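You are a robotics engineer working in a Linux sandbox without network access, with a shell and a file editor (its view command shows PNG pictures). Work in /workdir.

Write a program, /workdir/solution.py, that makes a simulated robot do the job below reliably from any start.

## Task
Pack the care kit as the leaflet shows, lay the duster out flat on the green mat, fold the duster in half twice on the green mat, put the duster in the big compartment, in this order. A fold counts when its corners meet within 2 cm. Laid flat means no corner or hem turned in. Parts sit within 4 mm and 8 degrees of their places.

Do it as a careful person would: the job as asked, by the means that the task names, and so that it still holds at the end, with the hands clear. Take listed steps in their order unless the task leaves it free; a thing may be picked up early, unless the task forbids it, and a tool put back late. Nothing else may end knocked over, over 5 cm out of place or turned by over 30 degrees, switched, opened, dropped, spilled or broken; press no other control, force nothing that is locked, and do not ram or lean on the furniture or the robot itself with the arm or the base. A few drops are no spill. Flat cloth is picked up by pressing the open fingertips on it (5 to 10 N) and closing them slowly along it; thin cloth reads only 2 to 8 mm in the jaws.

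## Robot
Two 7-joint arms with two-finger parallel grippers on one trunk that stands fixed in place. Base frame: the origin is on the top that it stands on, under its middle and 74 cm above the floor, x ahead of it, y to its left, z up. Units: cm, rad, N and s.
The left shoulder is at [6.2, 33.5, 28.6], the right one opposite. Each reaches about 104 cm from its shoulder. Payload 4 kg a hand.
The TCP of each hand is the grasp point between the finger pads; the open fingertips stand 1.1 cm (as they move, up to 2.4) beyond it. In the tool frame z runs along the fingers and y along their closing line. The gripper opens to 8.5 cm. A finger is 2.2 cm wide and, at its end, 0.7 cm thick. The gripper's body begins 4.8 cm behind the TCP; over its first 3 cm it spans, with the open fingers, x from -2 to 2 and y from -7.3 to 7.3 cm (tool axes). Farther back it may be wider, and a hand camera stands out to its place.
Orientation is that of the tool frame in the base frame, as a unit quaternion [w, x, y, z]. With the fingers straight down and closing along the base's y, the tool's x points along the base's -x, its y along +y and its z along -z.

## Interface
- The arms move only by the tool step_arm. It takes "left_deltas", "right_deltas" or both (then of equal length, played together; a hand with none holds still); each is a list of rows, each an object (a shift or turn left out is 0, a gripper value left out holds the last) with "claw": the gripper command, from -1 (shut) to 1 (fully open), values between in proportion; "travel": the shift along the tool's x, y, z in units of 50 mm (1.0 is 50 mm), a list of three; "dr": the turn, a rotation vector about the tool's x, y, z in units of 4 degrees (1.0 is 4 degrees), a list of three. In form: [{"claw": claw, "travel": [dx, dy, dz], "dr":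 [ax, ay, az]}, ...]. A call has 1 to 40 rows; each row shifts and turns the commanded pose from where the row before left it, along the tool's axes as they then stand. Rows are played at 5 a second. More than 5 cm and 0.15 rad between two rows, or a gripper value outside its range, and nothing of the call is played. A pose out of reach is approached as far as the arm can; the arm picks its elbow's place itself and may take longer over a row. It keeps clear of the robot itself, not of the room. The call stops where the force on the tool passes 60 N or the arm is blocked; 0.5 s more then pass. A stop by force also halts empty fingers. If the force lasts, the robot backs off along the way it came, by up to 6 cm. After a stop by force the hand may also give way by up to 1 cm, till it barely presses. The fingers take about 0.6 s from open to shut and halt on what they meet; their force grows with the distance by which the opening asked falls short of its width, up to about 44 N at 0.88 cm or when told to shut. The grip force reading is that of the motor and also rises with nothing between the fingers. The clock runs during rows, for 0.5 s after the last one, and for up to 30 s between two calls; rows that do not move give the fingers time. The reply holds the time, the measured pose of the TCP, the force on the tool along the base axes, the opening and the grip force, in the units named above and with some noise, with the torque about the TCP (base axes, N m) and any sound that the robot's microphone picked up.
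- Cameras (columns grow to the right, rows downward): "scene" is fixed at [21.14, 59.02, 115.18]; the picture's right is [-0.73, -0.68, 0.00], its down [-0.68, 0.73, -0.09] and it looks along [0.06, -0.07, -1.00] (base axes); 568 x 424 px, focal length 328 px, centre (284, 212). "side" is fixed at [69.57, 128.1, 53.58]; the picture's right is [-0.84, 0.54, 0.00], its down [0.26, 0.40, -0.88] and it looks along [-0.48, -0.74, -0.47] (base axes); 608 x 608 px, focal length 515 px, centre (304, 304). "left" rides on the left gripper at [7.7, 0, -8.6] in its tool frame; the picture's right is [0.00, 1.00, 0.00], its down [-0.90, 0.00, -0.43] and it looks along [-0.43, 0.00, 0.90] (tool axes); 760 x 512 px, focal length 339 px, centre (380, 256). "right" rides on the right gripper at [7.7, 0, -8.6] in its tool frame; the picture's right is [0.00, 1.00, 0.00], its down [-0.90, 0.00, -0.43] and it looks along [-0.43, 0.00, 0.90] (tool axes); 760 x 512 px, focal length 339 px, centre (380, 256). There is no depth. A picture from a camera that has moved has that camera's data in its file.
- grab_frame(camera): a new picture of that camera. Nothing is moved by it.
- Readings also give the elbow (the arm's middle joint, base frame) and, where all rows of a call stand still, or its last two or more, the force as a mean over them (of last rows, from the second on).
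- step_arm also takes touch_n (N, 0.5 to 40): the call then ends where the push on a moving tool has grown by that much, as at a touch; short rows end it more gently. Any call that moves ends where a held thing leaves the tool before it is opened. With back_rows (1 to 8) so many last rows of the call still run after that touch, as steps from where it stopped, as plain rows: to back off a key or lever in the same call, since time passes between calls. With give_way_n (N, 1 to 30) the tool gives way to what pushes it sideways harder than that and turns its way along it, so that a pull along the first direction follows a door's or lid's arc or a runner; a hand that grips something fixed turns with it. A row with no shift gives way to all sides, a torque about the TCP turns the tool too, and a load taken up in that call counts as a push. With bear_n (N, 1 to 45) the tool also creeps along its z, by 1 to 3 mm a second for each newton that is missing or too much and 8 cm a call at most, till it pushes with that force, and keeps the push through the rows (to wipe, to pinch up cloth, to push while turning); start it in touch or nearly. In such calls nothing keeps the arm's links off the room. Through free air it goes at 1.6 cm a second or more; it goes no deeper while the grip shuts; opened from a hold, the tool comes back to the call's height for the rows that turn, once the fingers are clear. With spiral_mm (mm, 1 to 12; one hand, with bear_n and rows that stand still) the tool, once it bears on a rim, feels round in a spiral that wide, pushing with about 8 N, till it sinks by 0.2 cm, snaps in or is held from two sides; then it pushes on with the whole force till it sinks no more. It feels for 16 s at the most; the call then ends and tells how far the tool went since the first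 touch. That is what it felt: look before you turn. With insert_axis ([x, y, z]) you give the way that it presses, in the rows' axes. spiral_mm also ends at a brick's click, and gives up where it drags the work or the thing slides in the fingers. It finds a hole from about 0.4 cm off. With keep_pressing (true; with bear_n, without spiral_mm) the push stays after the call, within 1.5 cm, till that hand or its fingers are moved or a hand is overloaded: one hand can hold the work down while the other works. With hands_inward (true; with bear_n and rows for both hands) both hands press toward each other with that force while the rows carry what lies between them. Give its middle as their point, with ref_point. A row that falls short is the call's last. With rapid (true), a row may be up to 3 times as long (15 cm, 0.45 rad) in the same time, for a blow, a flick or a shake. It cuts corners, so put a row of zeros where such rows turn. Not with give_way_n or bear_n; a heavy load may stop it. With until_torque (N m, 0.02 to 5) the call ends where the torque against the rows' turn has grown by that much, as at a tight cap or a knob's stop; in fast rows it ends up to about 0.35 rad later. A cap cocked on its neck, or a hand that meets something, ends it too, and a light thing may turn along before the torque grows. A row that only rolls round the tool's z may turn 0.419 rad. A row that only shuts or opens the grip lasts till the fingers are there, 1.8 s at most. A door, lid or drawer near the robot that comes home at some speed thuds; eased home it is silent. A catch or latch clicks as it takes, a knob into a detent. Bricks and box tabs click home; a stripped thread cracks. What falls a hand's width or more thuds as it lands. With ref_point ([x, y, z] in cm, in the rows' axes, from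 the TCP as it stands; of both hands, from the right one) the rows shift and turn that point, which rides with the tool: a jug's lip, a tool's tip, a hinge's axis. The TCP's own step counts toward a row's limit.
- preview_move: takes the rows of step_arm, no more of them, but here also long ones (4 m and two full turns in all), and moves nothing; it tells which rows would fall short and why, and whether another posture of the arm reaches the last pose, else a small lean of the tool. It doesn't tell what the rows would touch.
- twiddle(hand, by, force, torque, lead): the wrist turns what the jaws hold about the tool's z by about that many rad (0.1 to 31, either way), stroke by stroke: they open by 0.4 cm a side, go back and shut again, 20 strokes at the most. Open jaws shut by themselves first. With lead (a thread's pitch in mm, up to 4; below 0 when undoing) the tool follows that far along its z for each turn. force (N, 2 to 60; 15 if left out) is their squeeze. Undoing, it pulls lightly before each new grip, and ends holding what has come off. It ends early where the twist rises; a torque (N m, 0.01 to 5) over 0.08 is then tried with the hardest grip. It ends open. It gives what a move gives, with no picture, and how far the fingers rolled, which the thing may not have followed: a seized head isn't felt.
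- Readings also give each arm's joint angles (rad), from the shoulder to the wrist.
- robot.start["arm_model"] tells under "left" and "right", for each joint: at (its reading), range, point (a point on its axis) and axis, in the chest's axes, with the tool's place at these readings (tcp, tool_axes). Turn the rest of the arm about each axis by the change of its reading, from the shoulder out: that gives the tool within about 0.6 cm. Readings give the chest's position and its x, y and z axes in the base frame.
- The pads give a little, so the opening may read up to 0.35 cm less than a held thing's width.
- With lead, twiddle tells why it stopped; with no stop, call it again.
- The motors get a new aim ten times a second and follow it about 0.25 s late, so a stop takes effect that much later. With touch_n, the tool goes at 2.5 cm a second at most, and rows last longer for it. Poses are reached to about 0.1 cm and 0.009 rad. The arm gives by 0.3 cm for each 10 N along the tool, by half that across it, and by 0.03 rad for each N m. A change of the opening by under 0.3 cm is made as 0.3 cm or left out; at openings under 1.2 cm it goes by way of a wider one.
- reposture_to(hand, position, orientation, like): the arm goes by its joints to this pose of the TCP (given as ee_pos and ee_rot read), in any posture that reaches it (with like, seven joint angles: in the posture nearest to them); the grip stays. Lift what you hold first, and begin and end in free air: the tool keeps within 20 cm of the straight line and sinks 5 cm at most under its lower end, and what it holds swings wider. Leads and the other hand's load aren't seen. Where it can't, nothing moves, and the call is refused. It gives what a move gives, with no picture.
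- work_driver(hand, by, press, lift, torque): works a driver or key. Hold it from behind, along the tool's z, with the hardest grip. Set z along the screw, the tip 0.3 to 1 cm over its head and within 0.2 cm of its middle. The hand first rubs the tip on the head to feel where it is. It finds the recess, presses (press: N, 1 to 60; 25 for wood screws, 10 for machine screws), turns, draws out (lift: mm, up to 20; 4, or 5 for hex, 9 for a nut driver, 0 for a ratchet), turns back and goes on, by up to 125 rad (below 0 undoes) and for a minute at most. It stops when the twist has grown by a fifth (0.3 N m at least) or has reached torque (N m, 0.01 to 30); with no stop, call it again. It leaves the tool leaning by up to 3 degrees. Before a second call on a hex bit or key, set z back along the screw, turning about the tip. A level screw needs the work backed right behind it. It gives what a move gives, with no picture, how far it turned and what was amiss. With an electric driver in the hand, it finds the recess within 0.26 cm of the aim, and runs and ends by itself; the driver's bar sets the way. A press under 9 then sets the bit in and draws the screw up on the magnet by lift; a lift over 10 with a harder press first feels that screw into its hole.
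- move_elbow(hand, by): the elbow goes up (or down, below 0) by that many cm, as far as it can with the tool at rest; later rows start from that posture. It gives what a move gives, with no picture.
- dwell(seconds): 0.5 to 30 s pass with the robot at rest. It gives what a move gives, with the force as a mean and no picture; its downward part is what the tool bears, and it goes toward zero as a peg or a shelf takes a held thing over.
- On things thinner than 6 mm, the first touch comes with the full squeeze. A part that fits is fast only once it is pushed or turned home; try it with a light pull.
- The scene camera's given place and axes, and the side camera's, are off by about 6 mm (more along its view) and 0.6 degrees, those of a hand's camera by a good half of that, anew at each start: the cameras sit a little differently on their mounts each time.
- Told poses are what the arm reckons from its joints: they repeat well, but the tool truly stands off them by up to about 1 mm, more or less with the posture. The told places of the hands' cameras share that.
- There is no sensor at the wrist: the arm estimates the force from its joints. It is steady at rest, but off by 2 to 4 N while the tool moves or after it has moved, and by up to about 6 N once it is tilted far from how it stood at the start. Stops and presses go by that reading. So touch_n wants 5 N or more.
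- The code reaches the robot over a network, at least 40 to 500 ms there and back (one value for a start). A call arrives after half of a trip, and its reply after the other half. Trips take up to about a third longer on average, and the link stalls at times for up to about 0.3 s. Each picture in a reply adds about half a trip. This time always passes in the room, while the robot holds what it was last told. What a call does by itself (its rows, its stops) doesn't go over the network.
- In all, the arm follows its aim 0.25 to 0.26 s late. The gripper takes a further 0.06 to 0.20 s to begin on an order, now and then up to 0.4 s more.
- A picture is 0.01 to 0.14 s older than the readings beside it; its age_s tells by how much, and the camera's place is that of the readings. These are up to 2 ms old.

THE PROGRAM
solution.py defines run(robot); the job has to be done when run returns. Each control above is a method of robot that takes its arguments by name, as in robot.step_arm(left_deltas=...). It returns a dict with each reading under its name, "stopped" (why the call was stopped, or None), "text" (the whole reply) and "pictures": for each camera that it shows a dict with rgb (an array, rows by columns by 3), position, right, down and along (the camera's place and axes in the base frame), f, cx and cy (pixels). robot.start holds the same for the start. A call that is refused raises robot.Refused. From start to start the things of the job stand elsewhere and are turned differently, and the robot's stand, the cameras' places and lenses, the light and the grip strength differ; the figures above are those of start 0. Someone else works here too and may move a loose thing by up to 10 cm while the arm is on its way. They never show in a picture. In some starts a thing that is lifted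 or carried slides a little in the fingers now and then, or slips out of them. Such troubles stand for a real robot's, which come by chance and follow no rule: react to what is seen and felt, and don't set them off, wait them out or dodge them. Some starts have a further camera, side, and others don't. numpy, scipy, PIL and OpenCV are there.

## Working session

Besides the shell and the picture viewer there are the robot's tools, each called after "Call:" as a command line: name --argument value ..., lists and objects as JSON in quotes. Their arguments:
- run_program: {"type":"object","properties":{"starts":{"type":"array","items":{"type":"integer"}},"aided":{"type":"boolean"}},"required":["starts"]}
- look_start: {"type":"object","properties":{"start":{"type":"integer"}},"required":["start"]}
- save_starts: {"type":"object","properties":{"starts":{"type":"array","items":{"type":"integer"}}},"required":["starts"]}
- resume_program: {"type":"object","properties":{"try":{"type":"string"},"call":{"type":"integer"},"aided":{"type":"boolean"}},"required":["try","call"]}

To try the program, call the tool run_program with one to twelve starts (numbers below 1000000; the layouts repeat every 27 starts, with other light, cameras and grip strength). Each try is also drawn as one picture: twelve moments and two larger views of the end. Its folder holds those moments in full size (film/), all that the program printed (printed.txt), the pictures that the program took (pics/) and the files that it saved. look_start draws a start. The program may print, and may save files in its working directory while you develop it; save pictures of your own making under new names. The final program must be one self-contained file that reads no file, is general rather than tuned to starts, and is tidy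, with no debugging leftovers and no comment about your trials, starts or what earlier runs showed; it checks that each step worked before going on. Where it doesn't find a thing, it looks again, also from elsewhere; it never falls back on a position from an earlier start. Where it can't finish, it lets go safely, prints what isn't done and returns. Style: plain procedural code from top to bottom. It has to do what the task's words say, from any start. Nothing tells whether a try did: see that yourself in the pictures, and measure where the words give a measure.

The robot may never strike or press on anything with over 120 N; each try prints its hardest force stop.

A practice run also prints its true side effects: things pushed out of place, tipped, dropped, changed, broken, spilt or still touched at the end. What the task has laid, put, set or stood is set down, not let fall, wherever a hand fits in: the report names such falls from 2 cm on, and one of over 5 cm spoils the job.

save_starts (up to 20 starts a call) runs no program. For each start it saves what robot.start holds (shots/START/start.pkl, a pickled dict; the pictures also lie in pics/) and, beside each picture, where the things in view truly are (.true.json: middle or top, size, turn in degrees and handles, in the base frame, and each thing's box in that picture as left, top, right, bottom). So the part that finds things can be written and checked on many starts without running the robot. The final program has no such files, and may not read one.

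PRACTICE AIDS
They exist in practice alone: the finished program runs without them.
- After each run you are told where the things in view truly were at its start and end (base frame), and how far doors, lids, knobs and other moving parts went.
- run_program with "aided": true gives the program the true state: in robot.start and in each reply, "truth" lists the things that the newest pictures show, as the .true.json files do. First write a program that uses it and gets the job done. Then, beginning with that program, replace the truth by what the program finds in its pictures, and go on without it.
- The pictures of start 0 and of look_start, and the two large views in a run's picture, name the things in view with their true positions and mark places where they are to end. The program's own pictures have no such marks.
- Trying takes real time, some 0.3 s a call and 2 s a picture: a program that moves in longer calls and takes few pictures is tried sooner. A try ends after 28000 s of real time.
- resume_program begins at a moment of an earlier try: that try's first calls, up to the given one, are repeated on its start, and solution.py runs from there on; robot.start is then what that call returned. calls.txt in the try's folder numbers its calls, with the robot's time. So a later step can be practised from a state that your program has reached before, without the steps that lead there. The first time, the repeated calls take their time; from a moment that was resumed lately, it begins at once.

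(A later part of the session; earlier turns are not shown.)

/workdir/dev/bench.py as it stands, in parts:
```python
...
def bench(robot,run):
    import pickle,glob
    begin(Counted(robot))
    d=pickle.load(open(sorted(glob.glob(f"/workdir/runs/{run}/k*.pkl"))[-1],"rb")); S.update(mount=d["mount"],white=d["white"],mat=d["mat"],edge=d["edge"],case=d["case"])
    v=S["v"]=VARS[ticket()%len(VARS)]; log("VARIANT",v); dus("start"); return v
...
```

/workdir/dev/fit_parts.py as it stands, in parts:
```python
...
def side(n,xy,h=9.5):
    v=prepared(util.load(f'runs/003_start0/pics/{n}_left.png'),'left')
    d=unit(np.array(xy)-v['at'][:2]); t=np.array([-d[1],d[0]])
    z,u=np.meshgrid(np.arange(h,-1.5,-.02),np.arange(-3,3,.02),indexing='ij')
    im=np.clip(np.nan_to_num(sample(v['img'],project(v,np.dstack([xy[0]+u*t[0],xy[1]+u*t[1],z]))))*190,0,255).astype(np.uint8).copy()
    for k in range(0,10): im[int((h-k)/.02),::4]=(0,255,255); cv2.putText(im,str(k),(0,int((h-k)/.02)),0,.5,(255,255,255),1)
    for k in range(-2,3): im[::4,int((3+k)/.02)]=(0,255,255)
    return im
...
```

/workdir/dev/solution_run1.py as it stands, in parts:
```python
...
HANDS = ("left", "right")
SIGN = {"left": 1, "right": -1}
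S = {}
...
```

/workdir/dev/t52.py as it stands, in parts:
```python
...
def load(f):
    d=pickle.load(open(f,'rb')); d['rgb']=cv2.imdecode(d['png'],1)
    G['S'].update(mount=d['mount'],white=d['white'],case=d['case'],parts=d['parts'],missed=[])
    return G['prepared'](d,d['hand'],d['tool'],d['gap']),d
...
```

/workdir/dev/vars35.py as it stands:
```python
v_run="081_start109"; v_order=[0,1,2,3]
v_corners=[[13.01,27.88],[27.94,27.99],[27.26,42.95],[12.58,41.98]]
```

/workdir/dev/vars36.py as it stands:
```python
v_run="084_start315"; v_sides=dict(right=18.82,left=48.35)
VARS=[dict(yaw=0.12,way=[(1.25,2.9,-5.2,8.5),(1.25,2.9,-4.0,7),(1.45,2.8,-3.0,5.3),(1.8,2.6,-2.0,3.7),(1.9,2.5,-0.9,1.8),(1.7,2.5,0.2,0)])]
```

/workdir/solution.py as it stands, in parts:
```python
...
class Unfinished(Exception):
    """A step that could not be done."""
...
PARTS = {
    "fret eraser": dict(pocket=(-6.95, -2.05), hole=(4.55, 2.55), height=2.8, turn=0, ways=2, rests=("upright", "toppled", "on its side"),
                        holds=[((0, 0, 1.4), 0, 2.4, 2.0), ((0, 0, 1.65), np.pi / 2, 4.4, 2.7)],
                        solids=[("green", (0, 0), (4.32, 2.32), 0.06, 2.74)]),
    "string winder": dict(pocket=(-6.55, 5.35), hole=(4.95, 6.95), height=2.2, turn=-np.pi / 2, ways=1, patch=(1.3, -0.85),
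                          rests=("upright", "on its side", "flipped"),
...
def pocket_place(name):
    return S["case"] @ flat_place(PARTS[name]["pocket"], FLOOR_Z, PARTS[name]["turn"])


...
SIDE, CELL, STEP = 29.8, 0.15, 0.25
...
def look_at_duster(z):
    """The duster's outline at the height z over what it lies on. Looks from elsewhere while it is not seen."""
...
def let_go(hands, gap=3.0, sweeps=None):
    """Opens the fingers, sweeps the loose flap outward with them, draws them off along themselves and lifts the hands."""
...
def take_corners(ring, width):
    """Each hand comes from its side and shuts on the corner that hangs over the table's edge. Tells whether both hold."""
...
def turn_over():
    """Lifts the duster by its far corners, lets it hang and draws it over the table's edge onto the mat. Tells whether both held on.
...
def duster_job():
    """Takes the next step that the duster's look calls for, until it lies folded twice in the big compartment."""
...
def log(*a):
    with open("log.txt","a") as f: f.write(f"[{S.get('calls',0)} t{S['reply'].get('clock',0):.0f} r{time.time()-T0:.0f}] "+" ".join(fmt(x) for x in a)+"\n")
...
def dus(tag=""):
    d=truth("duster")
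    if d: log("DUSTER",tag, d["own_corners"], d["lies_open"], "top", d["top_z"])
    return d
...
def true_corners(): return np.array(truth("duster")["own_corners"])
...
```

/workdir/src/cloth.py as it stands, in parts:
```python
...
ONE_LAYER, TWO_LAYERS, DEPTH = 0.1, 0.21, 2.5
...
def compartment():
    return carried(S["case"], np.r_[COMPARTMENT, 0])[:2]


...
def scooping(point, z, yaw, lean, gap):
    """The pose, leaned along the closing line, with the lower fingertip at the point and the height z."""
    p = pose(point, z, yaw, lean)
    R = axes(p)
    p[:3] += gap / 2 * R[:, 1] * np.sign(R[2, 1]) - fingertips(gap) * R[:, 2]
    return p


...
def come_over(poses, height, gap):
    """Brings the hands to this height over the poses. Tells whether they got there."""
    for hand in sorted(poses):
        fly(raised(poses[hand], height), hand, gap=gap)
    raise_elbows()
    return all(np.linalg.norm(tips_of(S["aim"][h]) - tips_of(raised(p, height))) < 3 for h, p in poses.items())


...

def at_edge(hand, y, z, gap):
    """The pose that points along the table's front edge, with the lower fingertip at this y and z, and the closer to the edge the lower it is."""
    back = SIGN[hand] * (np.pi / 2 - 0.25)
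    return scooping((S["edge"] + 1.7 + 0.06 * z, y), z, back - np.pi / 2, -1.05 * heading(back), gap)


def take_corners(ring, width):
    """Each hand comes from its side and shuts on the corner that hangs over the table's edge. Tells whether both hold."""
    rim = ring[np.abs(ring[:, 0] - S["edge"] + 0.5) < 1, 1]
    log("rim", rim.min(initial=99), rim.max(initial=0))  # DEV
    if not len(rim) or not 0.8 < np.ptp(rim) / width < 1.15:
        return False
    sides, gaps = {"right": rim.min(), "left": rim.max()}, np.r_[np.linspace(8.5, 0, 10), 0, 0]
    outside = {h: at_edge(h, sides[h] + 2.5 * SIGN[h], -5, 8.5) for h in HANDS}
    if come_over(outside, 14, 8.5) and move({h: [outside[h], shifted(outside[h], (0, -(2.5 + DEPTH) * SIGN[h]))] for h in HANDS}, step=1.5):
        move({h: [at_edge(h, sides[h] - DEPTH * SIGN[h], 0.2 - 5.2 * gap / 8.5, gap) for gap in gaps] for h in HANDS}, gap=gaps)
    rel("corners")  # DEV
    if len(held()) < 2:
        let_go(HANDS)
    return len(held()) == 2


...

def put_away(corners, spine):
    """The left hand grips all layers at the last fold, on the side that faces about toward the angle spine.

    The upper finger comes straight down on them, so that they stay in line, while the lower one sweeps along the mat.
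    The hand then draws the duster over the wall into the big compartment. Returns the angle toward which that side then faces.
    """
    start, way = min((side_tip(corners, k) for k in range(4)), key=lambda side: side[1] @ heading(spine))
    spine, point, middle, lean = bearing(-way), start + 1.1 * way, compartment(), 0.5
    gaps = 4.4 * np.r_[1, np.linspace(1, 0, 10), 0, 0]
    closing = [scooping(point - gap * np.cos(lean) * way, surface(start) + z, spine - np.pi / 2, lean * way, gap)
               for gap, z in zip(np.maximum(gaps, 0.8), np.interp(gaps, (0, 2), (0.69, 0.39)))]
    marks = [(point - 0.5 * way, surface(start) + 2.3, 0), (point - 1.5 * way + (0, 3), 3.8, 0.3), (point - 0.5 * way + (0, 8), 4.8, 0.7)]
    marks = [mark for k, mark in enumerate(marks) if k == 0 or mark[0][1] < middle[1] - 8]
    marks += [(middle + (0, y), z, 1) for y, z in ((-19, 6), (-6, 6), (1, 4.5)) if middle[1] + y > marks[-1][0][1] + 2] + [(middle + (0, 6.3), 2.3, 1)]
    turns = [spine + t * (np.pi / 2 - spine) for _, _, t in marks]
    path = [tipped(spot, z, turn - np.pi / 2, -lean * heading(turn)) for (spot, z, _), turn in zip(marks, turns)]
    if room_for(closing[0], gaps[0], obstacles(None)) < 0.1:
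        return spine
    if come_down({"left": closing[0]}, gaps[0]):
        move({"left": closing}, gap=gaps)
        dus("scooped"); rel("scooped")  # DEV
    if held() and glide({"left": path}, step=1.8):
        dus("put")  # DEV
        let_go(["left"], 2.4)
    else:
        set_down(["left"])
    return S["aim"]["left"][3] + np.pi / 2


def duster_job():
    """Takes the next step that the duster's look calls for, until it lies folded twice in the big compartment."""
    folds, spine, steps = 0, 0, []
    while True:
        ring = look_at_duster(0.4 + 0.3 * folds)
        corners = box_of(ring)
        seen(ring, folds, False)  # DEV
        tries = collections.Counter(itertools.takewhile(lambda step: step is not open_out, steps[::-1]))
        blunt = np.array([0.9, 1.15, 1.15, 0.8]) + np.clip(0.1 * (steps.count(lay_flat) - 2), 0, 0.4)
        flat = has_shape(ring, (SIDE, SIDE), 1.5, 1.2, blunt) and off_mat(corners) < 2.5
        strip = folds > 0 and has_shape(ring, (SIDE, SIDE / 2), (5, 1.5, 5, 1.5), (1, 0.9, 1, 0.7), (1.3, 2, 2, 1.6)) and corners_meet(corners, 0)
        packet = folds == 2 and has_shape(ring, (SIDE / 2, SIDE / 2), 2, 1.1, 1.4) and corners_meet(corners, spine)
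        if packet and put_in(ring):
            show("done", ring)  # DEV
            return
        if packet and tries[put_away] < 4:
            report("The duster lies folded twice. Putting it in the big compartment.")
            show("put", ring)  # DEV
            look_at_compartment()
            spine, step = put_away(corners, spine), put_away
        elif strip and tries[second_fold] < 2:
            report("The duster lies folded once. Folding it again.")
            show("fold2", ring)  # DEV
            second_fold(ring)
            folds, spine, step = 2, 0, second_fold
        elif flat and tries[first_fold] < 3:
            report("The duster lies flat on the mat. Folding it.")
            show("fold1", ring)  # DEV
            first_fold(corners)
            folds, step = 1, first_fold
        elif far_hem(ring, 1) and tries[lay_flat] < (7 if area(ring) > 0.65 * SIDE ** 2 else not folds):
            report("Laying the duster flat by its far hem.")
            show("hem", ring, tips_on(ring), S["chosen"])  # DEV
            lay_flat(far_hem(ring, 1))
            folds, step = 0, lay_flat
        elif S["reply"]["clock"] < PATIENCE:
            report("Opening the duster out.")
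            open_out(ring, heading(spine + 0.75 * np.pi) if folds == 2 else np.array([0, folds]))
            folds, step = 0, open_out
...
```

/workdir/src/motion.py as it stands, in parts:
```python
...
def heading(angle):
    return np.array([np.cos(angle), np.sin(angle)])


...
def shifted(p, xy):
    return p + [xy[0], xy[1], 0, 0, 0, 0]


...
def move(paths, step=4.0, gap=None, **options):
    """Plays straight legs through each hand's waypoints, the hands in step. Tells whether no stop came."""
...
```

```bash
cd /workdir; sed -n 300,358p src/cloth.py; cat src/motion.py
```

```text
    right = np.array([max(14, edge - 29.5), min(S["mat"][1] + 1 - span, 21)])
    ends, way = {"right": right, "left": right + (0, span)}, ((edge - 9, 32), (edge + 2, 32), (edge + 1, 20), (edge - 9, 9), (22, 3))
    last = {"left": raised(S["aim"]["left"], 99)}
    for hand in ("right", "left"):
        last[hand] = low_pose(hand, ends[hand], 1.5, yaws[hand][1], raised(last[other(hand)], 6), 0.6)[1]
    return len(held()) == 2 and glide({h: [upright_at((x, ends[h][1]), z, last[h][3]) for x, z in way] + [last[h]] for h in HANDS}, step=3)


def pinch_point(ring, tip, side):
    """A point beside one side of the tip, deep enough to keep the pinch's crease away from a corner, and off the table's edge."""
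    points = tip["at"] + 6 * heading(bearing(side) + np.linspace(0.5, 1.3, 9) * wrap(bearing(tip["way"]) - bearing(side))).T
    point = max(points, key=lambda point: min(2.1, cv2.pointPolygonTest(np.float32(ring), tuple(point), True)))
    return np.minimum(point, (S["edge"] - 3.5, np.inf))


def plan_pinch(hand, ring, trailing, misses):
    """The pose for pinching behind a tip that is sharp, easy to reach and far along the trailing way; or None.

    The pinch is on the tip's side that does not lead to the other hand, so that the cloth will hang at its full width.
    """
    beside, best = S["aim"][other(hand)], (np.inf, None)
    for tip, name in itertools.product(tips_on(ring), ("ahead", "behind")):
        point = pinch_point(ring, tip, tip[name]) + np.random.uniform(-1, 1, 2) * (0.2 + 0.5 * misses)
        line = SIGN[hand] * (point - tips_of(beside)[:2]) if held() else np.array([0, 20])
        turn, inward = wrap(np.pi / 2 - bearing(line)), tip[name] @ unit(tips_of(beside)[:2] - tip["at"])
        for yaw in wrap(bearing(tip[name]) - np.pi / 2, np.pi) + np.arange(-2, 2) * np.pi:
            hard, p = low_pose(hand, point, surface(point), yaw, beside, 0.3)
            cost = (0.5 * hard + abs(easy_yaw(p[3] + turn) - p[3] - turn) + 3 * max(tip["angle"], 1.4) - tip["at"] @ trailing
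                    + (max(0, np.linalg.norm(line) - 27) + 5 * inward) * trailing[0] * len(held()) + np.random.uniform(0, 0.3 + 2 * misses))
            if cost < best[0] and abs(turn) < 2.3 and np.linalg.norm(line) > 12 and strain(hand, p[None], beside)[0] < 1:
                best = cost, p
                S["chosen"] = {hand: tip}; S["spot"] = p  # DEV
    return best[1]


def look_beside(hand):
    """The free hand lets go and looks, while the other one holds on. Returns the outline, or None."""
    let_go([hand])
    if not fly(pose((33, S["mat"][1] + 10), 35, -np.pi / 2) if hand == "left" else pose((38, S["mat"][1] - 23), 35, -np.pi), hand, gap=8.5):
        return None
    raise_elbows()
    views = [picture(hand)]
    S["last views"] = views * 2  # DEV
    return outline_in(views, 0.4)


def open_out(ring, trailing):
    """Hand over hand: one hand keeps its hold while the other takes the corner that trails, until a whole hem lies on the far side."""
    hand, misses, spreads = "left", 0, 0
    for _ in range(14):
        p = plan_pinch(hand, ring, trailing, misses) if spreads < 2 and misses < 2 else None
        show(hand if p is not None else "none", ring, tips_on(ring), S.get("chosen"))  # DEV
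        if p is not None:
            misses = 0 if hand in pinch({hand: p}, 3.8 + misses) else misses + 1
        if len(held()) == 2 and spread():
            trailing, spreads = np.array([1, 0]), spreads + 1
            hand = hand if opening(hand) > max(0.38, opening(other(hand))) else other(hand)
        elif not held() or p is None and not spreads + misses:
            break

# ---------------------------------------------------------------- poses and moves
# A pose is [x, y, z, yaw, lean_x, lean_y]: the fingers point down, tipped toward the lean by its length in rad.
# At yaw 0 the hand camera looks toward +x and the fingers close along y.

UPPER_ARM, FOREARM, WRIST, TIP = 42.1, 31.4, 31.0, 2.35
HAND_SPOTS = np.array([[0, 0, -WRIST], [0, 0, -23], [0, 0, -16], [0, 0, -9], [0, 4, -6], [0, -4, -6], [7.7, 0, -8.6], [0, 0, 0]])
OFF_COLUMN = np.array([17, 15, 13.5, 10.5, 9.3, 9.3, 10.5, 7.5])
RADII = np.array([6.5, 6, 5.5, 4.8, 3, 3, 4, 2] + [6.5] * 6)


def rot(v):
    return Rotation.from_rotvec(np.asarray(v, float)).as_matrix()


def rotvec(R):
    return Rotation.from_matrix(R).as_rotvec()


def unit(v):
    v = np.asarray(v, float)
    return v / (np.linalg.norm(v) + 1e-12)


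def heading(angle):
    return np.array([np.cos(angle), np.sin(angle)])


def bearing(v):
    return np.arctan2(v[1], v[0])


def wrap(angle, period=2 * np.pi):
    return (angle + period / 2) % period - period / 2


def pose(xy, z, yaw, lean=(0, 0)):
    return np.array([xy[0], xy[1], z, yaw, lean[0], lean[1]], float)


def raised(p, dz):
    return p + [0, 0, dz, 0, 0, 0]


def shifted(p, xy):
    return p + [xy[0], xy[1], 0, 0, 0, 0]


def axes(p):
    return rot([p[5], -p[4], 0]) @ rot([0, 0, p[3]]) @ np.diag([-1.0, 1.0, -1.0])


def place_of(numbers):
    """The place for a shift and a rotation vector, six numbers in all."""
    place = np.eye(4)
    place[:3, :3], place[:3, 3] = rot(numbers[3:]), numbers[:3]
    return place


def flat_place(xy, z, yaw):
    return place_of([xy[0], xy[1], z, 0, 0, yaw])


def carried(place, points):
    return np.asarray(points, float) @ place[:3, :3].T + place[:3, 3]


def fingertips(gap):
    """How far the fingertips stand beyond the TCP at this opening."""
    return np.sqrt(5.7 ** 2 - (gap / 2 - 0.6) ** 2) - 3.3


def tips_of(p):
    return p[:3] + TIP * axes(p)[:, 2]


def tool_place(p):
    place = np.eye(4)
    place[:3, :3], place[:3, 3] = axes(p), p[:3]
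    return place


def pose_of(xyz, R, yaw_near):
    lean = unit(R[:2, 2]) * np.arctan2(np.linalg.norm(R[:2, 2]), -R[2, 2])
    yaw = bearing(-(rot([-lean[1], lean[0], 0]) @ R)[:, 0])
    return pose(xyz, xyz[2], yaw_near + wrap(yaw - yaw_near), lean)


def measured(hand):
    """The pose that the arm reports, with the yaw unwound to match its last joint."""
    reply = S["reply"]
    xyz = np.array(reply[hand + "_ee_pos"])
    R = Rotation.from_quat(np.roll(reply[hand + "_ee_rot"], -1)).as_matrix()
    joint = reply[hand + "_joint angles"][6] * (-1 if hand == "left" else 1)
    return pose_of(xyz, R, bearing(xyz - WRIST * R[:, 2] - S["shoulder"][hand]) - np.pi + joint)


def opening(hand):
    return S["reply"][hand + "_opening"]


def force(hand):  # DEV
    return np.array(S["reply"][hand + "_contact_force"])  # DEV


def rows_along(poses, gaps=None):
    """step_arm rows that lead through the poses, one row for each after the first."""
    rows = []
    for i in range(1, len(poses)):
        R = axes(poses[i - 1])
        row = {"travel": (R.T @ (poses[i][:3] - poses[i - 1][:3]) / 5).tolist(),
               "dr": (rotvec(R.T @ axes(poses[i])) / np.radians(4)).tolist()}
        if gaps is not None:
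            row["claw"] = float(np.clip(gaps[i - 1] / 4.25 - 1, -1, 1))
        rows.append(row)
    return rows


def move(paths, step=4.0, gap=None, **options):
    """Plays straight legs through each hand's waypoints, the hands in step. Tells whether no stop came."""
    paths = {h: np.vstack([S["aim"][h], p]) for h, p in paths.items()}
    dense = {h: [p[0]] for h, p in paths.items()}
    for leg in range(1, len(next(iter(paths.values())))):
        count = max(1, int(np.ceil(row_count(np.array([p[leg] - p[leg - 1] for p in paths.values()]), step).max() - 1e-6)))
        while max(np.linalg.norm(rotvec(axes(a).T @ axes(b))) for p in paths.values()
                  for a, b in itertools.pairwise(np.linspace(p[leg - 1], p[leg], count + 1))) > 0.148:
            count += 1
        for h, p in paths.items():
            dense[h] += list(np.linspace(p[leg - 1], p[leg], count + 1)[1:])
    total = len(next(iter(dense.values()))) - 1
    gaps = None if gap is None else np.interp(np.linspace(0, 1, total), np.linspace(0, 1, np.size(gap)), np.ravel(gap))
    rows = {h: rows_along(d, gaps) for h, d in dense.items()}
    for first in range(0, total, 40):
        S["reply"] = S["robot"].step_arm(**{h + "_deltas": r[first:first + 40] for h, r in rows.items()}, **options)
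        short = False
        for h in paths:
            S["aim"][h] = dense[h][min(first + 40, total)]
            off = measured(h) - S["aim"][h]
            short |= np.linalg.norm(off[:3]) > 1.2 or np.abs(off[3:]).max() > 0.08
        log("move", {h: (S["aim"][h], measured(h) - S["aim"][h], force(h), opening(h), S["reply"][h + "_joint angles"], S["reply"][h + "_elbow"]) for h in paths}, S["reply"]["stopped"])  # DEV
        trace({h: (dense[h][first:first + 41], S["reply"][h + "_joint angles"]) for h in paths})  # DEV
        if S["reply"]["stopped"] or short:
            log("SHORT", {h: (S["aim"][h], measured(h), S["reply"][h + "_joint angles"]) for h in paths}, S["reply"]["stopped"], remarks())  # DEV
            for h in paths:
                S["aim"][h] = measured(h)
            return False
    return True


def grip(hands, gap):
    for _ in range(2):
        S["reply"] = S["robot"].step_arm(**{h + "_deltas": [{"claw": float(np.clip(gap / 4.25 - 1, -1, 1))}] for h in hands})
        if not S["reply"]["stopped"]:
            return
        log("GRIP STOP", S["reply"]["stopped"], remarks())  # DEV
        S["aim"].update({h: measured(h) for h in hands})


def other(hand):
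    return HANDS[hand == "left"]


def placed(poses, spots):
    """Where the spots of the tool lie at each of the poses."""
    zero = np.zeros(len(poses))
    R = (Rotation.from_rotvec(np.c_[poses[:, 5], -poses[:, 4], zero]) * Rotation.from_rotvec(np.c_[zero, zero, poses[:, 3]])).as_matrix()
    return poses[:, None, :3] + (np.asarray(spots) * [-1, 1, -1]) @ R.transpose(0, 2, 1)


def skeleton(hand, poses):
    """Points along the arm at each pose, with the elbow up: the wrist comes first and the elbow last."""
    spots, top = placed(poses, HAND_SPOTS), S["shoulder"][hand]
    wrist = spots[:, 0]
    reach = np.linalg.norm(wrist - top, axis=1, keepdims=True)
    out = (wrist - top) / reach
    up = ([0, 0, 1] - out * out[:, 2:]) / np.sqrt(1.0001 - out[:, 2:] ** 2)
    along = np.clip((UPPER_ARM ** 2 - FOREARM ** 2 + reach ** 2) / (2 * reach), 0, UPPER_ARM)
    elbow = top + along * out + np.sqrt(UPPER_ARM ** 2 - along ** 2) * up
    links = [end + (elbow - end) * share for end, share in ((top, 0.25), (top, 0.5), (top, 0.75), (wrist, 0.33), (wrist, 0.67), (top, 1))]
    return np.concatenate([spots, np.stack(links, 1)], 1)


def strain(hand, poses, beside):
    """For each pose, by how many cm it misses being easy: in reach, off the joints' ends, the left column and the other arm."""
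    arm, top = skeleton(hand, poses), S["shoulder"][hand]
    wrist = arm[:, 0] - top
    reach = np.linalg.norm(wrist, axis=1)
    forward = np.sum((arm[:, -1] - top)[:, :2] * heading(bearing(wrist.T)).T, axis=1)
    turn = np.abs(poses[:, 3] - bearing(wrist.T) + np.pi)
    spots = arm[:, :len(HAND_SPOTS)]
    bend = np.sum((arm[:, -1] - spots[:, 0]) * (spots[:, -1] - spots[:, 0]), axis=1) / FOREARM
    column = (OFF_COLUMN - np.linalg.norm(spots[..., :2] - S["shoulder"]["left"][:2], axis=2)) * (spots[..., 2] < 42)
    apart = distance.cdist(arm.reshape(-1, 3), skeleton(other(hand), beside[None])[0]).reshape(len(poses), len(RADII), -1)
    overlap = (RADII + RADII[:, None] - apart).max((1, 2))
    return np.maximum(0, [27 - reach, reach - 71.5, 6 - forward, 30 * (turn - 2.75), bend - 11, column.max(1), overlap]).sum(0)


def eased(hand, p, beside):
    """The pose, leaned about the fingertips as little as is needed to make it easy."""
    if strain(hand, p[None], beside)[0] == 0:
        return p
    best = p
    for size in (1.1, 0.25, 0.06):
        poses = np.tile(best, (121, 1))
        poses[:, 4:] += np.mgrid[-1:1:11j, -1:1:11j].reshape(2, -1).T * size
        poses[:, :3] += tips_of(p) - placed(poses, [(0, 0, TIP)])[:, 0]
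        best = poses[np.argmin(strain(hand, poses, beside) + 4 * np.sum((poses[:, 4:] - p[4:]) ** 2, axis=1))]
    return best


def both_eased(poses):
    """The poses of one hand or of both, eased with the other hand where it will be."""
    now = dict(S["aim"], **poses)
    for hand in sorted(poses, reverse=True) * len(poses):
        now[hand] = eased(hand, poses[hand], now[other(hand)])
    return {hand: now[hand] for hand in poses}


def glide(paths, step=4.0, **options):
    """Like move, but the hands lean on the way wherever they have to."""
    out = {h: [S["aim"][h]] for h in paths}
    full = {h: [S["aim"][h]] + list(p) for h, p in paths.items()}
    for leg in range(1, len(next(iter(full.values())))):
        spans = np.array([p[leg] - p[leg - 1] for p in full.values()])
        shares = np.linspace(0, 1, 1 + int(np.ceil(row_count(spans, 2.5).max() / 2 + 1e-6)))[1:]
        marks = [both_eased({h: p[leg - 1] + t * (p[leg] - p[leg - 1]) for h, p in full.items()}) for t in shares]
        marks = {h: np.array([out[h][-1]] + [m[h] for m in marks]) for h in paths}
        cost = np.r_[0, np.cumsum(np.max([row_count(np.diff(m, axis=0), step) for m in marks.values()], axis=0) + 1e-9)]
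        at = np.linspace(0, cost[-1], int(np.ceil(cost[-1])) + 1)[1:]
        for h, m in marks.items():
            out[h] += list(np.column_stack([np.interp(at, cost, m[:, k]) for k in range(6)]))
    return move({h: p[1:] for h, p in out.items()}, step=4.9, **options)


def row_count(spans, step):
    return np.maximum(np.linalg.norm(spans[:, :3], axis=1) / step, np.linalg.norm(spans[:, 3:], axis=1) / 0.135)


def joint_signs(hand):
    return np.array([1, 1, -1, 1, -1, 1, -1]) * np.where(np.arange(7) % 2, 1, 1 if hand == "right" else -1)


def chain(angles):
    """The turn made by joints that roll and bend in turn."""
    return functools.reduce(np.matmul, [rot((0, q, 0) if k % 2 else (0, 0, q)) for k, q in enumerate(angles)])


def raise_elbows():
    """Brings an elbow that has swung aside back over its arm. The hand has to be in free air."""
    for hand in HANDS:
        now, joints = measured(hand), S["reply"][hand + "_joint angles"]
        wrist, elbow = skeleton(hand, now[None])[0, [0, -1]] - S["shoulder"][hand]
        if np.linalg.norm(elbow + S["shoulder"][hand] - S["reply"][hand + "_elbow"]) > 7 and now[2] > 9:
            out, signs = unit(wrist[:2]), joint_signs(hand)
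            like = [bearing(out), np.arctan2(elbow[:2] @ out, elbow[2]), 0, np.arccos(unit(elbow) @ unit(wrist - elbow))]
            roll, bend, spin = Rotation.from_matrix(chain(like).T @ chain(signs * joints)).as_euler("ZYZ")
            if abs(roll) > np.pi / 2:
                roll, bend, spin = wrap(roll + np.pi), -bend, wrap(spin + np.pi)
            before = joints, S["reply"]["clock"], signs * (like + [roll, bend, spin])  # DEV
            with contextlib.suppress(S["robot"].Refused):
                S["reply"] = S["robot"].reposture_to(hand=hand, position=S["reply"][hand + "_ee_pos"], orientation=S["reply"][hand + "_ee_rot"],
                                                     like=(signs * (like + [roll, bend, spin])).tolist())
            S["aim"][hand] = measured(hand)
            log("elbow", hand, before, S["reply"][hand + "_joint angles"], elbow + S["shoulder"][hand] - S["reply"][hand + "_elbow"], remarks())  # DEV


def begin(robot):
    S.update(robot=robot, reply=robot.start, mount={}, white={}, shoulder={})
    for hand in HANDS:
        joints = np.add(robot.start["arm_model"][hand]["point"], robot.start["chest position"])
        S["shoulder"][hand] = np.r_[joints[0, :2], joints[1, 2]]
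    S["aim"] = {hand: measured(hand) for hand in HANDS}
```

```bash
cd /workdir; ls -d tries/* 2>/dev/null | tail -20; ls; grep -h "MAT" -r --include=printed.txt . | awk '{print}' | tail -70; cat dev/bench.py
```

```text
dev
layouts.txt
pics
runs
shots
solution.py
src
start0
import os
def ticket():
    for k in range(999):
        try: os.mkdir(f"/tmp/bench/{k}"); return k
        except FileExistsError: pass
def bench(robot,run):
    import pickle,glob
    begin(Counted(robot))
    d=pickle.load(open(sorted(glob.glob(f"/workdir/runs/{run}/k*.pkl"))[-1],"rb")); S.update(mount=d["mount"],white=d["white"],mat=d["mat"],edge=d["edge"],case=d["case"])
    v=S["v"]=VARS[ticket()%len(VARS)]; log("VARIANT",v); dus("start"); return v
def true_box():
    c=true_corners()[:,:2]; k=np.argsort(bearing((c-c.mean(0)).T)); return c[k],k
def err(tag,pairs):
    c=true_corners(); log("ERR",tag,[np.r_[(c[a]-c[b])[:2],c[a][2],c[b][2]] for a,b in pairs],"open",truth("duster")["lies_open"],"top",truth("duster")["top_z"])
```

```bash
cd /workdir; ls runs | tail -20; grep -H " MAT " runs/*/printed.txt | tail -90 | cut -c1-160
```

```text
080_start224
080_start225
080_start228
080_start242
081_start109
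082_start109
083_start109
084_start307
084_start308
084_start310
084_start311
084_start312
084_start313
084_start314
084_start315
084_start316
084_start317
084_start318
084_start319
085_start315
```

```bash
cd /workdir; grep -H "MAT" runs/*/printed.txt | tail -90 | cut -c1-160; cat runs/085_start315/printed.txt | grep -E "AT|VARIANT|SHORT" | cut -c1-400
```

```text
(no output)
```

```bash
cd /workdir; ls runs/085_start315 runs/080_start224 | head -40; grep -H "MAT" runs/*/*.txt | tail -90 | cut -c1-160
```

```text
runs/080_start224:
calls.txt
film
film.png
k001.pkl
k002.pkl
k003.pkl
k004.pkl
k005.pkl
k006.pkl
k007.pkl
k008.pkl
k009.pkl
k010.pkl
k011.pkl
k012.pkl
k013.pkl
k014.pkl
k015.pkl
k016.pkl
k017.pkl
k018.pkl
k019.pkl
k020.pkl
k021.pkl
k022.pkl
k023.pkl
k024.pkl
k025.pkl
k026.pkl
k027.pkl
k028.pkl
k029.pkl
k030.pkl
k031.pkl
k032.pkl
k033.pkl
k034.pkl
k035.pkl
k036.pkl
runs/015_start10/log.txt:[13 t21 r26] MAT [22.83 43.08] 45.71 [22.70 43.00 0.20]
runs/015_start11/log.txt:[13 t21 r29] MAT [22.79 43.00] 45.51 [22.70 43.00 0.20]
runs/015_start12/log.txt:[16 t24 r31] MAT [17.77 48.11] 40.65 [17.70 48.00 0.20]
runs/015_start13/log.txt:[13 t19 r26] MAT [22.83 43.01] 45.63 [22.70 43.00 0.20]
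runs/015_start14/log.txt:[13 t19 r26] MAT [22.79 42.94] 45.59 [22.70 43.00 0.20]
runs/015_start15/log.txt:[13 t19 r26] MAT [23.04 42.81] 45.62 [22.70 43.00 0.20]
runs/015_start8/log.txt:[13 t22 r28] MAT [22.96 42.87] 45.68 [22.70 43.00 0.20]
runs/015_start9/log.txt:[16 t24 r31] MAT [17.57 42.92] 40.52 [17.70 43.00 0.20]
runs/016_start16/log.txt:[13 t26 r38] MAT [22.75 43.09] 45.40 [22.70 43.00 0.20]
runs/016_start17/log.txt:[12 t21 r35] MAT [22.66 43.11] 45.24 [22.70 43.00 0.20]
runs/016_start18/log.txt:[13 t24 r34] MAT [22.67 43.10] 45.40 [22.70 43.00 0.20]
runs/016_start19/log.txt:[13 t28 r40] MAT [22.90 43.02] 45.55 [22.70 43.00 0.20]
runs/016_start20/log.txt:[13 t28 r40] MAT [22.66 42.73] 45.24 [22.70 43.00 0.20]
runs/016_start21/log.txt:[13 t27 r36] MAT [22.82 42.73] 45.40 [22.70 43.00 0.20]
runs/016_start23/log.txt:[13 t27 r34] MAT [22.76 42.94] 45.26 [22.70 43.00 0.20]
runs/016_start24/log.txt:[12 t26 r30] MAT [22.74 43.02] 45.24 [22.70 43.00 0.20]
runs/031_start28/log.txt:[12 t23 r29] MAT [17.73 43.09] 40.31 [17.70 43.00 0.20]
runs/031_start29/log.txt:[12 t24 r28] MAT [17.52 47.97] 40.17 [17.70 48.00 0.20]
runs/031_start30/log.txt:[12 t26 r31] MAT [22.73 43.20] 45.38 [22.70 43.00 0.20]
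runs/031_start31/log.txt:[13 t24 r24] MAT [22.67 43.12] 45.40 [22.70 43.00 0.20]
runs/031_start32/log.txt:[12 t22 r26] MAT [22.67 43.03] 45.25 [22.70 43.00 0.20]
runs/031_start33/log.txt:[13 t28 r31] MAT [22.60 43.17] 45.25 [22.70 43.00 0.20]
runs/031_start34/log.txt:[13 t25 r24] MAT [22.52 38.23] 45.24 [22.70 38.00 0.20]
runs/031_start35/log.txt:[12 t27 r26] MAT [22.81 43.02] 45.24 [22.70 43.00 0.20]
runs/031_start37/log.txt:[13 t27 r26] MAT [22.68 43.02] 45.26 [22.70 43.00 0.20]
runs/031_start38/log.txt:[13 t23 r28] MAT [22.82 43.10] 45.25 [22.70 43.00 0.20]
runs/051_start55/log.txt:[13 t23 r43] MAT [17.72 43.10] 40.45 [17.70 43.00 0.20]
runs/051_start56/log.txt:[13 t24 r45] MAT [17.79 48.22] 40.59 [17.70 48.00 0.20]
runs/051_start57/log.txt:[12 t23 r43] MAT [22.60 43.27] 45.25 [22.70 43.00 0.20]
runs/051_start58/log.txt:[12 t23 r42] MAT [22.66 43.11] 45.24 [22.70 43.00 0.20]
runs/051_start59/log.txt:[13 t25 r47] MAT [22.83 42.96] 45.41 [22.70 43.00 0.20]
runs/051_start60/log.txt:[13 t24 r44] MAT [22.60 43.17] 45.25 [22.70 43.00 0.20]
runs/051_start61/log.txt:[13 t27 r50] MAT [22.60 38.01] 45.25 [22.70 38.00 0.20]
runs/051_start62/log.txt:[12 t24 r45] MAT [22.75 43.13] 45.40 [22.70 43.00 0.20]
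runs/052_start55/log.txt:[13 t23 r36] MAT [17.80 43.02] 40.45 [17.70 43.00 0.20]
runs/052_start56/log.txt:[13 t24 r38] MAT [17.94 48.00] 40.59 [17.70 48.00 0.20]
runs/052_start58/log.txt:[12 t23 r35] MAT [22.66 43.03] 45.39 [22.70 43.00 0.20]
runs/052_start59/log.txt:[13 t25 r39] MAT [22.76 43.03] 45.41 [22.70 43.00 0.20]
runs/052_start60/log.txt:[13 t23 r36] MAT [22.60 43.17] 45.25 [22.70 43.00 0.20]
runs/052_start61/log.txt:[13 t27 r41] MAT [22.67 38.08] 45.25 [22.70 38.00 0.20]
runs/052_start62/log.txt:[12 t25 r37] MAT [22.82 43.13] 45.40 [22.70 43.00 0.20]
runs/052_start63/log.txt:[12 t23 r37] MAT [17.50 43.18] 40.30 [17.70 43.00 0.20]
runs/053_start64/log.txt:[13 t24 r27] MAT [22.67 43.02] 45.40 [22.70 43.00 0.20]
runs/053_start65/log.txt:[13 t24 r26] MAT [22.76 43.10] 45.41 [22.70 43.00 0.20]
runs/053_start66/log.txt:[12 t24 r26] MAT [17.67 47.89] 40.32 [17.70 48.00 0.20]
runs/053_start67/log.txt:[13 t25 r29] MAT [22.61 43.12] 45.26 [22.70 43.00 0.20]
runs/053_start68/log.txt:[12 t24 r27] MAT [22.91 43.05] 45.41 [22.70 43.00 0.20]
runs/053_start69/log.txt:[13 t24 r28] MAT [22.62 42.95] 45.27 [22.70 43.00 0.20]
runs/053_start70/log.txt:[13 t28 r32] MAT [22.74 43.11] 45.39 [22.70 43.00 0.20]
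runs/053_start71/log.txt:[13 t28 r30] MAT [22.76 43.18] 45.41 [22.70 43.00 0.20]
runs/063_start72/log.txt:[13 t28 r32] MAT [22.74 42.88] 45.39 [22.70 43.00 0.20]
runs/063_start81/log.txt:[13 t25 r30] MAT [22.68 43.02] 45.26 [22.70 43.00 0.20]
runs/063_start82/log.txt:[12 t24 r29] MAT [17.81 43.03] 40.46 [17.70 43.00 0.20]
runs/063_start83/log.txt:[13 t25 r29] MAT [17.72 47.98] 40.45 [17.70 48.00 0.20]
runs/063_start88/log.txt:[12 t22 r28] MAT [22.76 38.23] 45.41 [22.70 38.00 0.20]
runs/063_start89/log.txt:[13 t24 r29] MAT [22.68 43.08] 45.41 [22.70 43.00 0.20]
runs/065_start108/log.txt:[13 t27 r35] MAT [22.75 43.00] 45.40 [22.70 43.00 0.20]
runs/065_start109/log.txt:[12 t26 r33] MAT [17.72 42.96] 40.30 [17.70 43.00 0.20]
runs/065_start110/log.txt:[12 t22 r30] MAT [17.81 47.91] 40.46 [17.70 48.00 0.20]
runs/065_start115/log.txt:[13 t24 r33] MAT [22.52 37.86] 44.79 [22.70 38.00 0.20]
runs/065_start121/log.txt:[13 t24 r32] MAT [22.91 43.02] 45.56 [22.70 43.00 0.20]
runs/065_start128/log.txt:[12 t25 r32] MAT [22.82 43.12] 45.40 [22.70 43.00 0.20]
runs/069_start136/log.txt:[12 t22 r26] MAT [17.64 43.11] 40.29 [17.70 43.00 0.20]
runs/069_start142/log.txt:[13 t26 r31] MAT [22.84 37.77] 45.27 [22.70 38.00 0.20]
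runs/069_start143/log.txt:[13 t24 r29] MAT [22.61 42.95] 45.26 [22.70 43.00 0.20]
runs/069_start144/log.txt:[12 t27 r30] MAT [17.71 43.10] 40.44 [17.70 43.00 0.20]
runs/069_start147/log.txt:[12 t26 r31] MAT [17.88 47.82] 40.46 [17.70 48.00 0.20]
runs/069_start155/log.txt:[13 t25 r30] MAT [22.88 42.88] 45.38 [22.70 43.00 0.20]
runs/071_start163/log.txt:[12 t29 r36] MAT [17.71 42.95] 40.44 [17.70 43.00 0.20]
runs/071_start164/log.txt:[12 t21 r29] MAT [17.88 48.04] 40.46 [17.70 48.00 0.20]
runs/071_start169/log.txt:[13 t29 r37] MAT [22.77 37.92] 45.27 [22.70 38.00 0.20]
runs/071_start171/log.txt:[12 t22 r29] MAT [17.71 43.18] 40.29 [17.70 43.00 0.20]
runs/071_start173/log.txt:[12 t25 r34] MAT [22.82 42.82] 45.25 [22.70 43.00 0.20]
runs/071_start178/log.txt:[13 t25 r33] MAT [22.60 43.12] 45.10 [22.70 43.00 0.20]
runs/071_start181/log.txt:[13 t26 r32] MAT [22.98 42.88] 45.40 [22.70 43.00 0.20]
runs/071_start185/log.txt:[12 t22 r28] MAT [22.23 43.10] 45.10 [22.70 43.00 0.20]
runs/072_start190/log.txt:[12 t23 r32] MAT [17.72 43.25] 40.45 [17.70 43.00 0.20]
runs/072_start196/log.txt:[12 t24 r33] MAT [22.61 38.06] 45.26 [22.70 38.00 0.20]
runs/080_start216/log.txt:[12 t26 r41] MAT [22.62 43.10] 45.27 [22.70 43.00 0.20]
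runs/080_start217/log.txt:[12 t26 r48] MAT [17.72 43.03] 40.45 [17.70 43.00 0.20]
runs/080_start218/log.txt:[12 t27 r42] MAT [17.65 47.83] 40.45 [17.70 48.00 0.20]
runs/080_start219/log.txt:[13 t27 r43] MAT [22.38 43.10] 45.11 [22.70 43.00 0.20]
runs/080_start220/log.txt:[12 t25 r39] MAT [22.90 42.87] 45.55 [22.70 43.00 0.20]
runs/080_start221/log.txt:[12 t22 r43] MAT [22.60 43.16] 45.10 [22.70 43.00 0.20]
runs/080_start222/log.txt:[13 t28 r49] MAT [22.68 43.09] 45.41 [22.70 43.00 0.20]
runs/080_start223/log.txt:[13 t25 r45] MAT [22.91 38.00] 45.41 [22.70 38.00 0.20]
runs/080_start224/log.txt:[13 t27 r42] MAT [22.67 43.11] 45.10 [22.70 43.00 0.20]
runs/080_start225/log.txt:[12 t28 r41] MAT [17.71 42.96] 40.44 [17.70 43.00 0.20]
runs/080_start228/log.txt:[13 t26 r47] MAT [17.72 48.03] 40.30 [17.70 48.00 0.20]
runs/080_start242/log.txt:[13 t26 r51] MAT [17.64 43.15] 40.29 [17.70 43.00 0.20]
```

```bash
cd /workdir; grep -E " AT |VARIANT|SHORT" runs/085_start315/log.txt | cut -c1-420; python3 -c "
import pickle,glob
d=pickle.load(open(sorted(glob.glob('/workdir/runs/084_start315/k*.pkl'))[-1],'rb')); print(d['edge'],d['mat'])"
```

```text
[0 t364 r708] VARIANT {yaw: 0.12, way: [[1.25 2.90 -5.20 8.50] [1.25 2.90 -4.00 7] [1.45 2.80 -3.00 5.30] [1.80 2.60 -2.00 3.70] [1.90 2.50 -0.90 1.80] [1.70 2.50 0.20 0]]}
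[3 t379 r727] AT in {left: [[1.70 48.60 -0.30] [-0.11 1.73 -4.28] 8.51 [-0.40 1.20 -0.30]], right: [[1.30 19.50 -2.40] [-0.02 2.77 -2.21] 8.51 [3.30 -2.40 2.00]]}
[6 t380 r732] AT 0 {left: [[1.70 48.60 -0.30] [-0.14 2.01 -3.12] 7.04 [1.60 0.70 0.10]], right: [[1.30 19.50 -2.40] [0.04 3.08 -1.13] 7.00 [4.90 -0.90 0.10]]}
[7 t382 r736] AT 1 {left: [[1.70 48.60 -0.30] [0.06 1.98 -2.06] 5.33 [1.90 -0.50 1.90]], right: [[1.50 19.20 -1.70] [0.05 2.54 -0.65] 5.33 [0.80 -2.40 0.70]]}
[8 t383 r740] AT 2 {left: [[1.70 48.60 -0.10] [0.38 1.76 -1.27] 3.73 [1.80 0.60 0.70]], right: [[2.10 19.30 -0.80] [0.33 1.69 -0.12] 3.67 [-0.20 -2.20 1.80]]}
[9 t384 r744] AT 3 {left: [[1.70 48.30 0.80] [0.40 0.71 -0.70] 1.84 [0.00 1.70 0.50]], right: [[2.90 19.60 0.10] [1.10 0.75 0.33] 1.80 [0.90 -1.40 1.00]]}
[12 t385 r752] AT 4 {left: [[1.50 48.40 1.80] [0.44 0.01 -0.77] 0.16 [0.10 0.00 0.00]], right: [[2.80 19.60 1.10] [1.16 -0.03 0.34] 0.16 [2.10 -0.80 1.60]]}
[13 t386 r754] AT shut {left: [[1.50 48.40 1.80] [0.43 -0.01 -0.79] 0.16 [0.10 0.00 0.00]], right: [[2.80 19.60 1.10] [1.16 -0.06 0.34] 0.16 [2.20 -0.80 1.60]]}
[18 t396 r797] AT over {left: [[-32.50 53.40 5.50] [0.81 -0.06 -0.79] 0.16 [0.70 -0.80 -2.20]], right: [[-34.60 26.70 3.10] [1.16 0.10 0.37] 0.20 [0.80 -1.00 0.70]]}
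45.14999999999999 [22.5 43. ]
```

```bash
cd /workdir; cp src/cloth.py dev/cloth_run1.py; python3 - <<'EOF'
p='src/cloth.py'; s=open(p).read()
def rep(a,b):
    global s
    assert s.count(a)==1,(s.count(a),a)
    s=s.replace(a,b)
rep('''def at_edge(hand, y, z, gap):
    """The pose that points along the table's front edge, with the lower fingertip at this y and z, and the closer to the edge the lower it is."""
    back = SIGN[hand] * (np.pi / 2 - 0.25)
    return scooping((S["edge"] + 1.7 + 0.06 * z, y), z, back - np.pi / 2, -1.05 * heading(back), gap)
''','''def at_edge(hand, side, out, depth, z, gap):
    """The pose that points along the table's front edge, with the lower fingertip so far out from it and so deep behind the cloth's side."""
    back = SIGN[hand] * (np.pi / 2 - 0.12)
    return scooping((S["edge"] + out, side - depth * SIGN[hand]), z, back - np.pi / 2, -1.05 * heading(back), gap)
''')
rep('''    """Each hand comes from its side and shuts on the corner that hangs over the table's edge. Tells whether both hold."""
''','''    """Each hand comes from its side and shuts on the corner that hangs over the table's edge. Tells whether both hold.

    The lower finger rises behind the corner and swings it outward, so that it is not folded under.
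    """
''')
rep('''    sides, gaps = {"right": rim.min(), "left": rim.max()}, np.r_[np.linspace(8.5, 0, 10), 0, 0]
    outside = {h: at_edge(h, sides[h] + 2.5 * SIGN[h], -5, 8.5) for h in HANDS}
    if come_over(outside, 14, 8.5) and move({h: [outside[h], shifted(outside[h], (0, -(2.5 + DEPTH) * SIGN[h]))] for h in HANDS}, step=1.5):
        move({h: [at_edge(h, sides[h] - DEPTH * SIGN[h], 0.2 - 5.2 * gap / 8.5, gap) for gap in gaps] for h in HANDS}, gap=gaps)
''','''    sides = {"right": rim.min(), "left": rim.max()}
    way = [(1.25, 2.9, -5.2, 8.5), (1.25, 2.9, -4, 7), (1.45, 2.8, -3, 5.3), (1.8, 2.6, -2, 3.7), (1.9, DEPTH, -0.9, 1.8)] + 3 * [(1.7, DEPTH, 0.2, 0)]
    marks = np.vstack([np.linspace(a, b, 3)[1:] for a, b in itertools.pairwise(way)])
    outside = {h: at_edge(h, sides[h], 1.75, -2.5, *way[0][2:]) for h in HANDS}
    if come_over(outside, 14, 8.5) and move({h: [outside[h], at_edge(h, sides[h], *way[0])] for h in HANDS}, step=1.5):
        move({h: [at_edge(h, sides[h], *mark) for mark in marks] for h in HANDS}, gap=marks[:, 3])
''')
rep('''def put_away(corners, spine):
    """The left hand grips all layers at the last fold, on the side that faces about toward the angle spine.
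''','''def put_away(corners, spine, depth):
    """The left hand grips all layers so deep behind the last fold, on the side that faces about toward the angle spine.
''')
rep("start + 1.1 * way, compartment()","start + depth * way, compartment()")
rep("[(middle + (0, 6.3), 2.3, 1)]","[(middle + (0, 7.4 - depth), 2.3, 1)]")
rep("put_away(corners, spine), put_away","put_away(corners, spine, 1.45 + 0.35 * tries[put_away]), put_away")
rep("np.array([0.9, 1.15, 1.15, 0.8]) + np.clip(0.1 * (steps.count(lay_flat) - 2), 0, 0.4)","np.array([0.62, 0.85, 0.75, 0.8]) + np.clip(0.07 * (steps.count(lay_flat) - 2), 0, 0.5)")
rep("tries[lay_flat] < (7 if","tries[lay_flat] < (4 if")
open(p,'w').write(s)
EOF
grep -n "def move" -A3 src/motion.py | head -5; cat dev/e35.py 2>/dev/null | head -40; ls dev | tr '\n' ' '; grep -n "depth" dev/e3*.py | head -20
```

```text
119:def move(paths, step=4.0, gap=None, **options):
120-    """Plays straight legs through each hand's waypoints, the hands in step. Tells whether no stop came."""
121-    paths = {h: np.vstack([S["aim"][h], p]) for h, p in paths.items()}
122-    dense = {h: [p[0]] for h, p in paths.items()}
VARS=[dict(depth=1.2),dict(depth=0.6),dict(depth=1.5,lean=0.25),dict(depth=2.2)]
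exec(open("/workdir/dev/vars35.py").read())
def shot(tag): cv2.imwrite(f"s_{tag}.png",snap("left")["rgb"][:,:,::-1])
def offs(tag):
    c=true_corners(); o=S["order"]; e=c[o]; log("OFFS",tag,(e[1:,:2]-e[0,:2]),"max",distance.pdist(e[:,:2]).max(),"z",e[:,2],"open",opening("left"),"top",truth("duster")["top_z"])
def run(robot):
    v=bench(robot,v_run); S["order"]=v_order
    S.update(parts={},packed=[],missed=[],limit=1e9)
    corners=np.array(v_corners); spine=0; offs("start")
    start, way = min((side_tip(corners, k) for k in range(4)), key=lambda side: side[1] @ heading(spine))
    spine, point, middle, lean = bearing(-way), start + v["depth"] * way+v.get("along",0)*across(-way), compartment(), v.get("lean",0.5)
    gaps = v.get("gap",4.4) * np.r_[1, np.linspace(1, 0, 10), 0, 0]
    closing = [scooping(point - gap * np.cos(lean) * way, surface(start) + z, spine - np.pi / 2, lean * way, gap)
               for gap, z in zip(np.maximum(gaps, 0.8), np.interp(gaps, (0, 2), v.get("z",(0.69, 0.39))))]
    marks = [(point - 0.5 * way, surface(start) + 2.3, 0), (point - 1.5 * way + (0, 3), 3.8, 0.3), (point - 0.5 * way + (0, 8), 4.8, 0.7)]
    marks = [mark for k, mark in enumerate(marks) if k == 0 or mark[0][1] < middle[1] - 8]
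    marks += [(middle + (0, y), z, 1) for y, z in ((-19, 6), (-6, 6), (1, 4.5)) if middle[1] + y > marks[-1][0][1] + 2] + [(middle + (0, 6+2.2-v["depth"]-0.5), v.get("endz",2.3), 1)]
    turns = [spine + t * (np.pi / 2 - spine) for _, _, t in marks]
    path = [tipped(spot, z, turn - np.pi / 2, -v.get("carry",lean) * heading(turn)) for (spot, z, _), turn in zip(marks, turns)]
    come_down({"left": closing[0]}, gaps[0])
    move({"left": closing}, gap=gaps); shot("a"); offs("scooped"); log("F",force("left"))
    if held():
        glide({"left": path}, step=1.8); shot("b"); offs("put")
        let_go(["left"], 2.4); shot("c"); offs("end"); dus("end")
b2.py b3.sh bench.py build.sh cloth_old.py cloth_run1.py cloth_v2.py cloth_v3.py cloth_v4.py cloth_v5.py cloth_v6.py cloth_v7.py cloth_v8.py col.py common.py det.py e1.py e10.py e11.py e12.py e13.py e14.py e15.py e16.py e17.py e18.py e19.py e2.py e20.py e21.py e22.py e23.py e24.py e25.py e26.py e27.py e28.py e29.py e3.py e30.py e31.py e32.py e33.py e34.py e35.py e36.py e4.py e5.py e6.py e7.py e8.py e9.py ed.py final.py fit_parts.py fit_tray.py flaps.py flats.py folds.py full.py hems.py last.sh lay2.py lays.py lg.sh mock.py mont.py motion_old.py off.py packets.py packsum.py pin.py replay.py solution_072.py solution_run1.py spans.py stand.py sum.py t1.py t10.py t11.py t12.py t13.py t14.py t15.py t16.py t17.py t18.py t19.py t2.py t20.py t21.py t22.py t23.py t24.py t3.py t30.py t31.py t32.py t33.py t34.py t35.py t36.py t4.py t40.py t5.py t50.py t51.py t52.py t53.py t54.py t6.py t7.py t8.py t9.py top.py util.py v14.py v17.py vars35.py vars36.py vm.py vs.py dev/e35.py:1:VARS=[dict(depth=1.2),dict(depth=0.6),dict(depth=1.5,lean=0.25),dict(depth=2.2)]
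dev/e35.py:11:    spine, point, middle, lean = bearing(-way), start + v["depth"] * way+v.get("along",0)*across(-way), compartment(), v.get("lean",0.5)
dev/e35.py:17:    marks += [(middle + (0, y), z, 1) for y, z in ((-19, 6), (-6, 6), (1, 4.5)) if middle[1] + y > marks[-1][0][1] + 2] + [(middle + (0, 6+2.2-v["depth"]-0.5), v.get("endz",2.3), 1)]
dev/e36.py:12:    def at(h,x,depth,z,gap):
dev/e36.py:14:        return scooping((S["edge"]+x,sides[h]-depth*SIGN[h]),z,back-np.pi/2,-v.get("lean",1.05)*heading(back),gap)
```

```bash
cd /workdir; cat dev/build.sh; cat > dev/e37.py <<'EOF'
VARS=[dict()]
def run(robot):
    v=bench(robot,"084_start315"); S.update(parts={n:pocket_place(n) for n in PARTS},packed=[],missed=[],limit=1e9)
    global PATIENCE
    PATIENCE=0
    ring=look_at_duster(0.2)
    if take_corners(ring,SIDE) and turn_over():
        dus("laid"); let_go(HANDS,2.5)
    t0=S["reply"]["clock"]
    global lay_flat
    old=lay_flat
    def lay_flat(hem):
        if S["reply"]["clock"]>t0+100: raise Unfinished("bench over")
        old(hem)
    try: duster_job()
    except Unfinished as e: print(e)
    dus("end"); log("CORNERS",true_corners())
EOF
rm -rf /tmp/bench; mkdir /tmp/bench; dev/build.sh dev/bench.py dev/e37.py; python3 -c "import ast;ast.parse(open('solution.py').read())"; python3 -m pyflakes solution.py 2>/dev/null | head
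```

```text
#!/bin/bash
# usage: build.sh experiment.py
cd /workdir; (for f in head motion see kit pack cloth main; do cat src/$f.py; echo; done; cat dev/common.py "$@") > solution.py; python3 -c "import solution"
```

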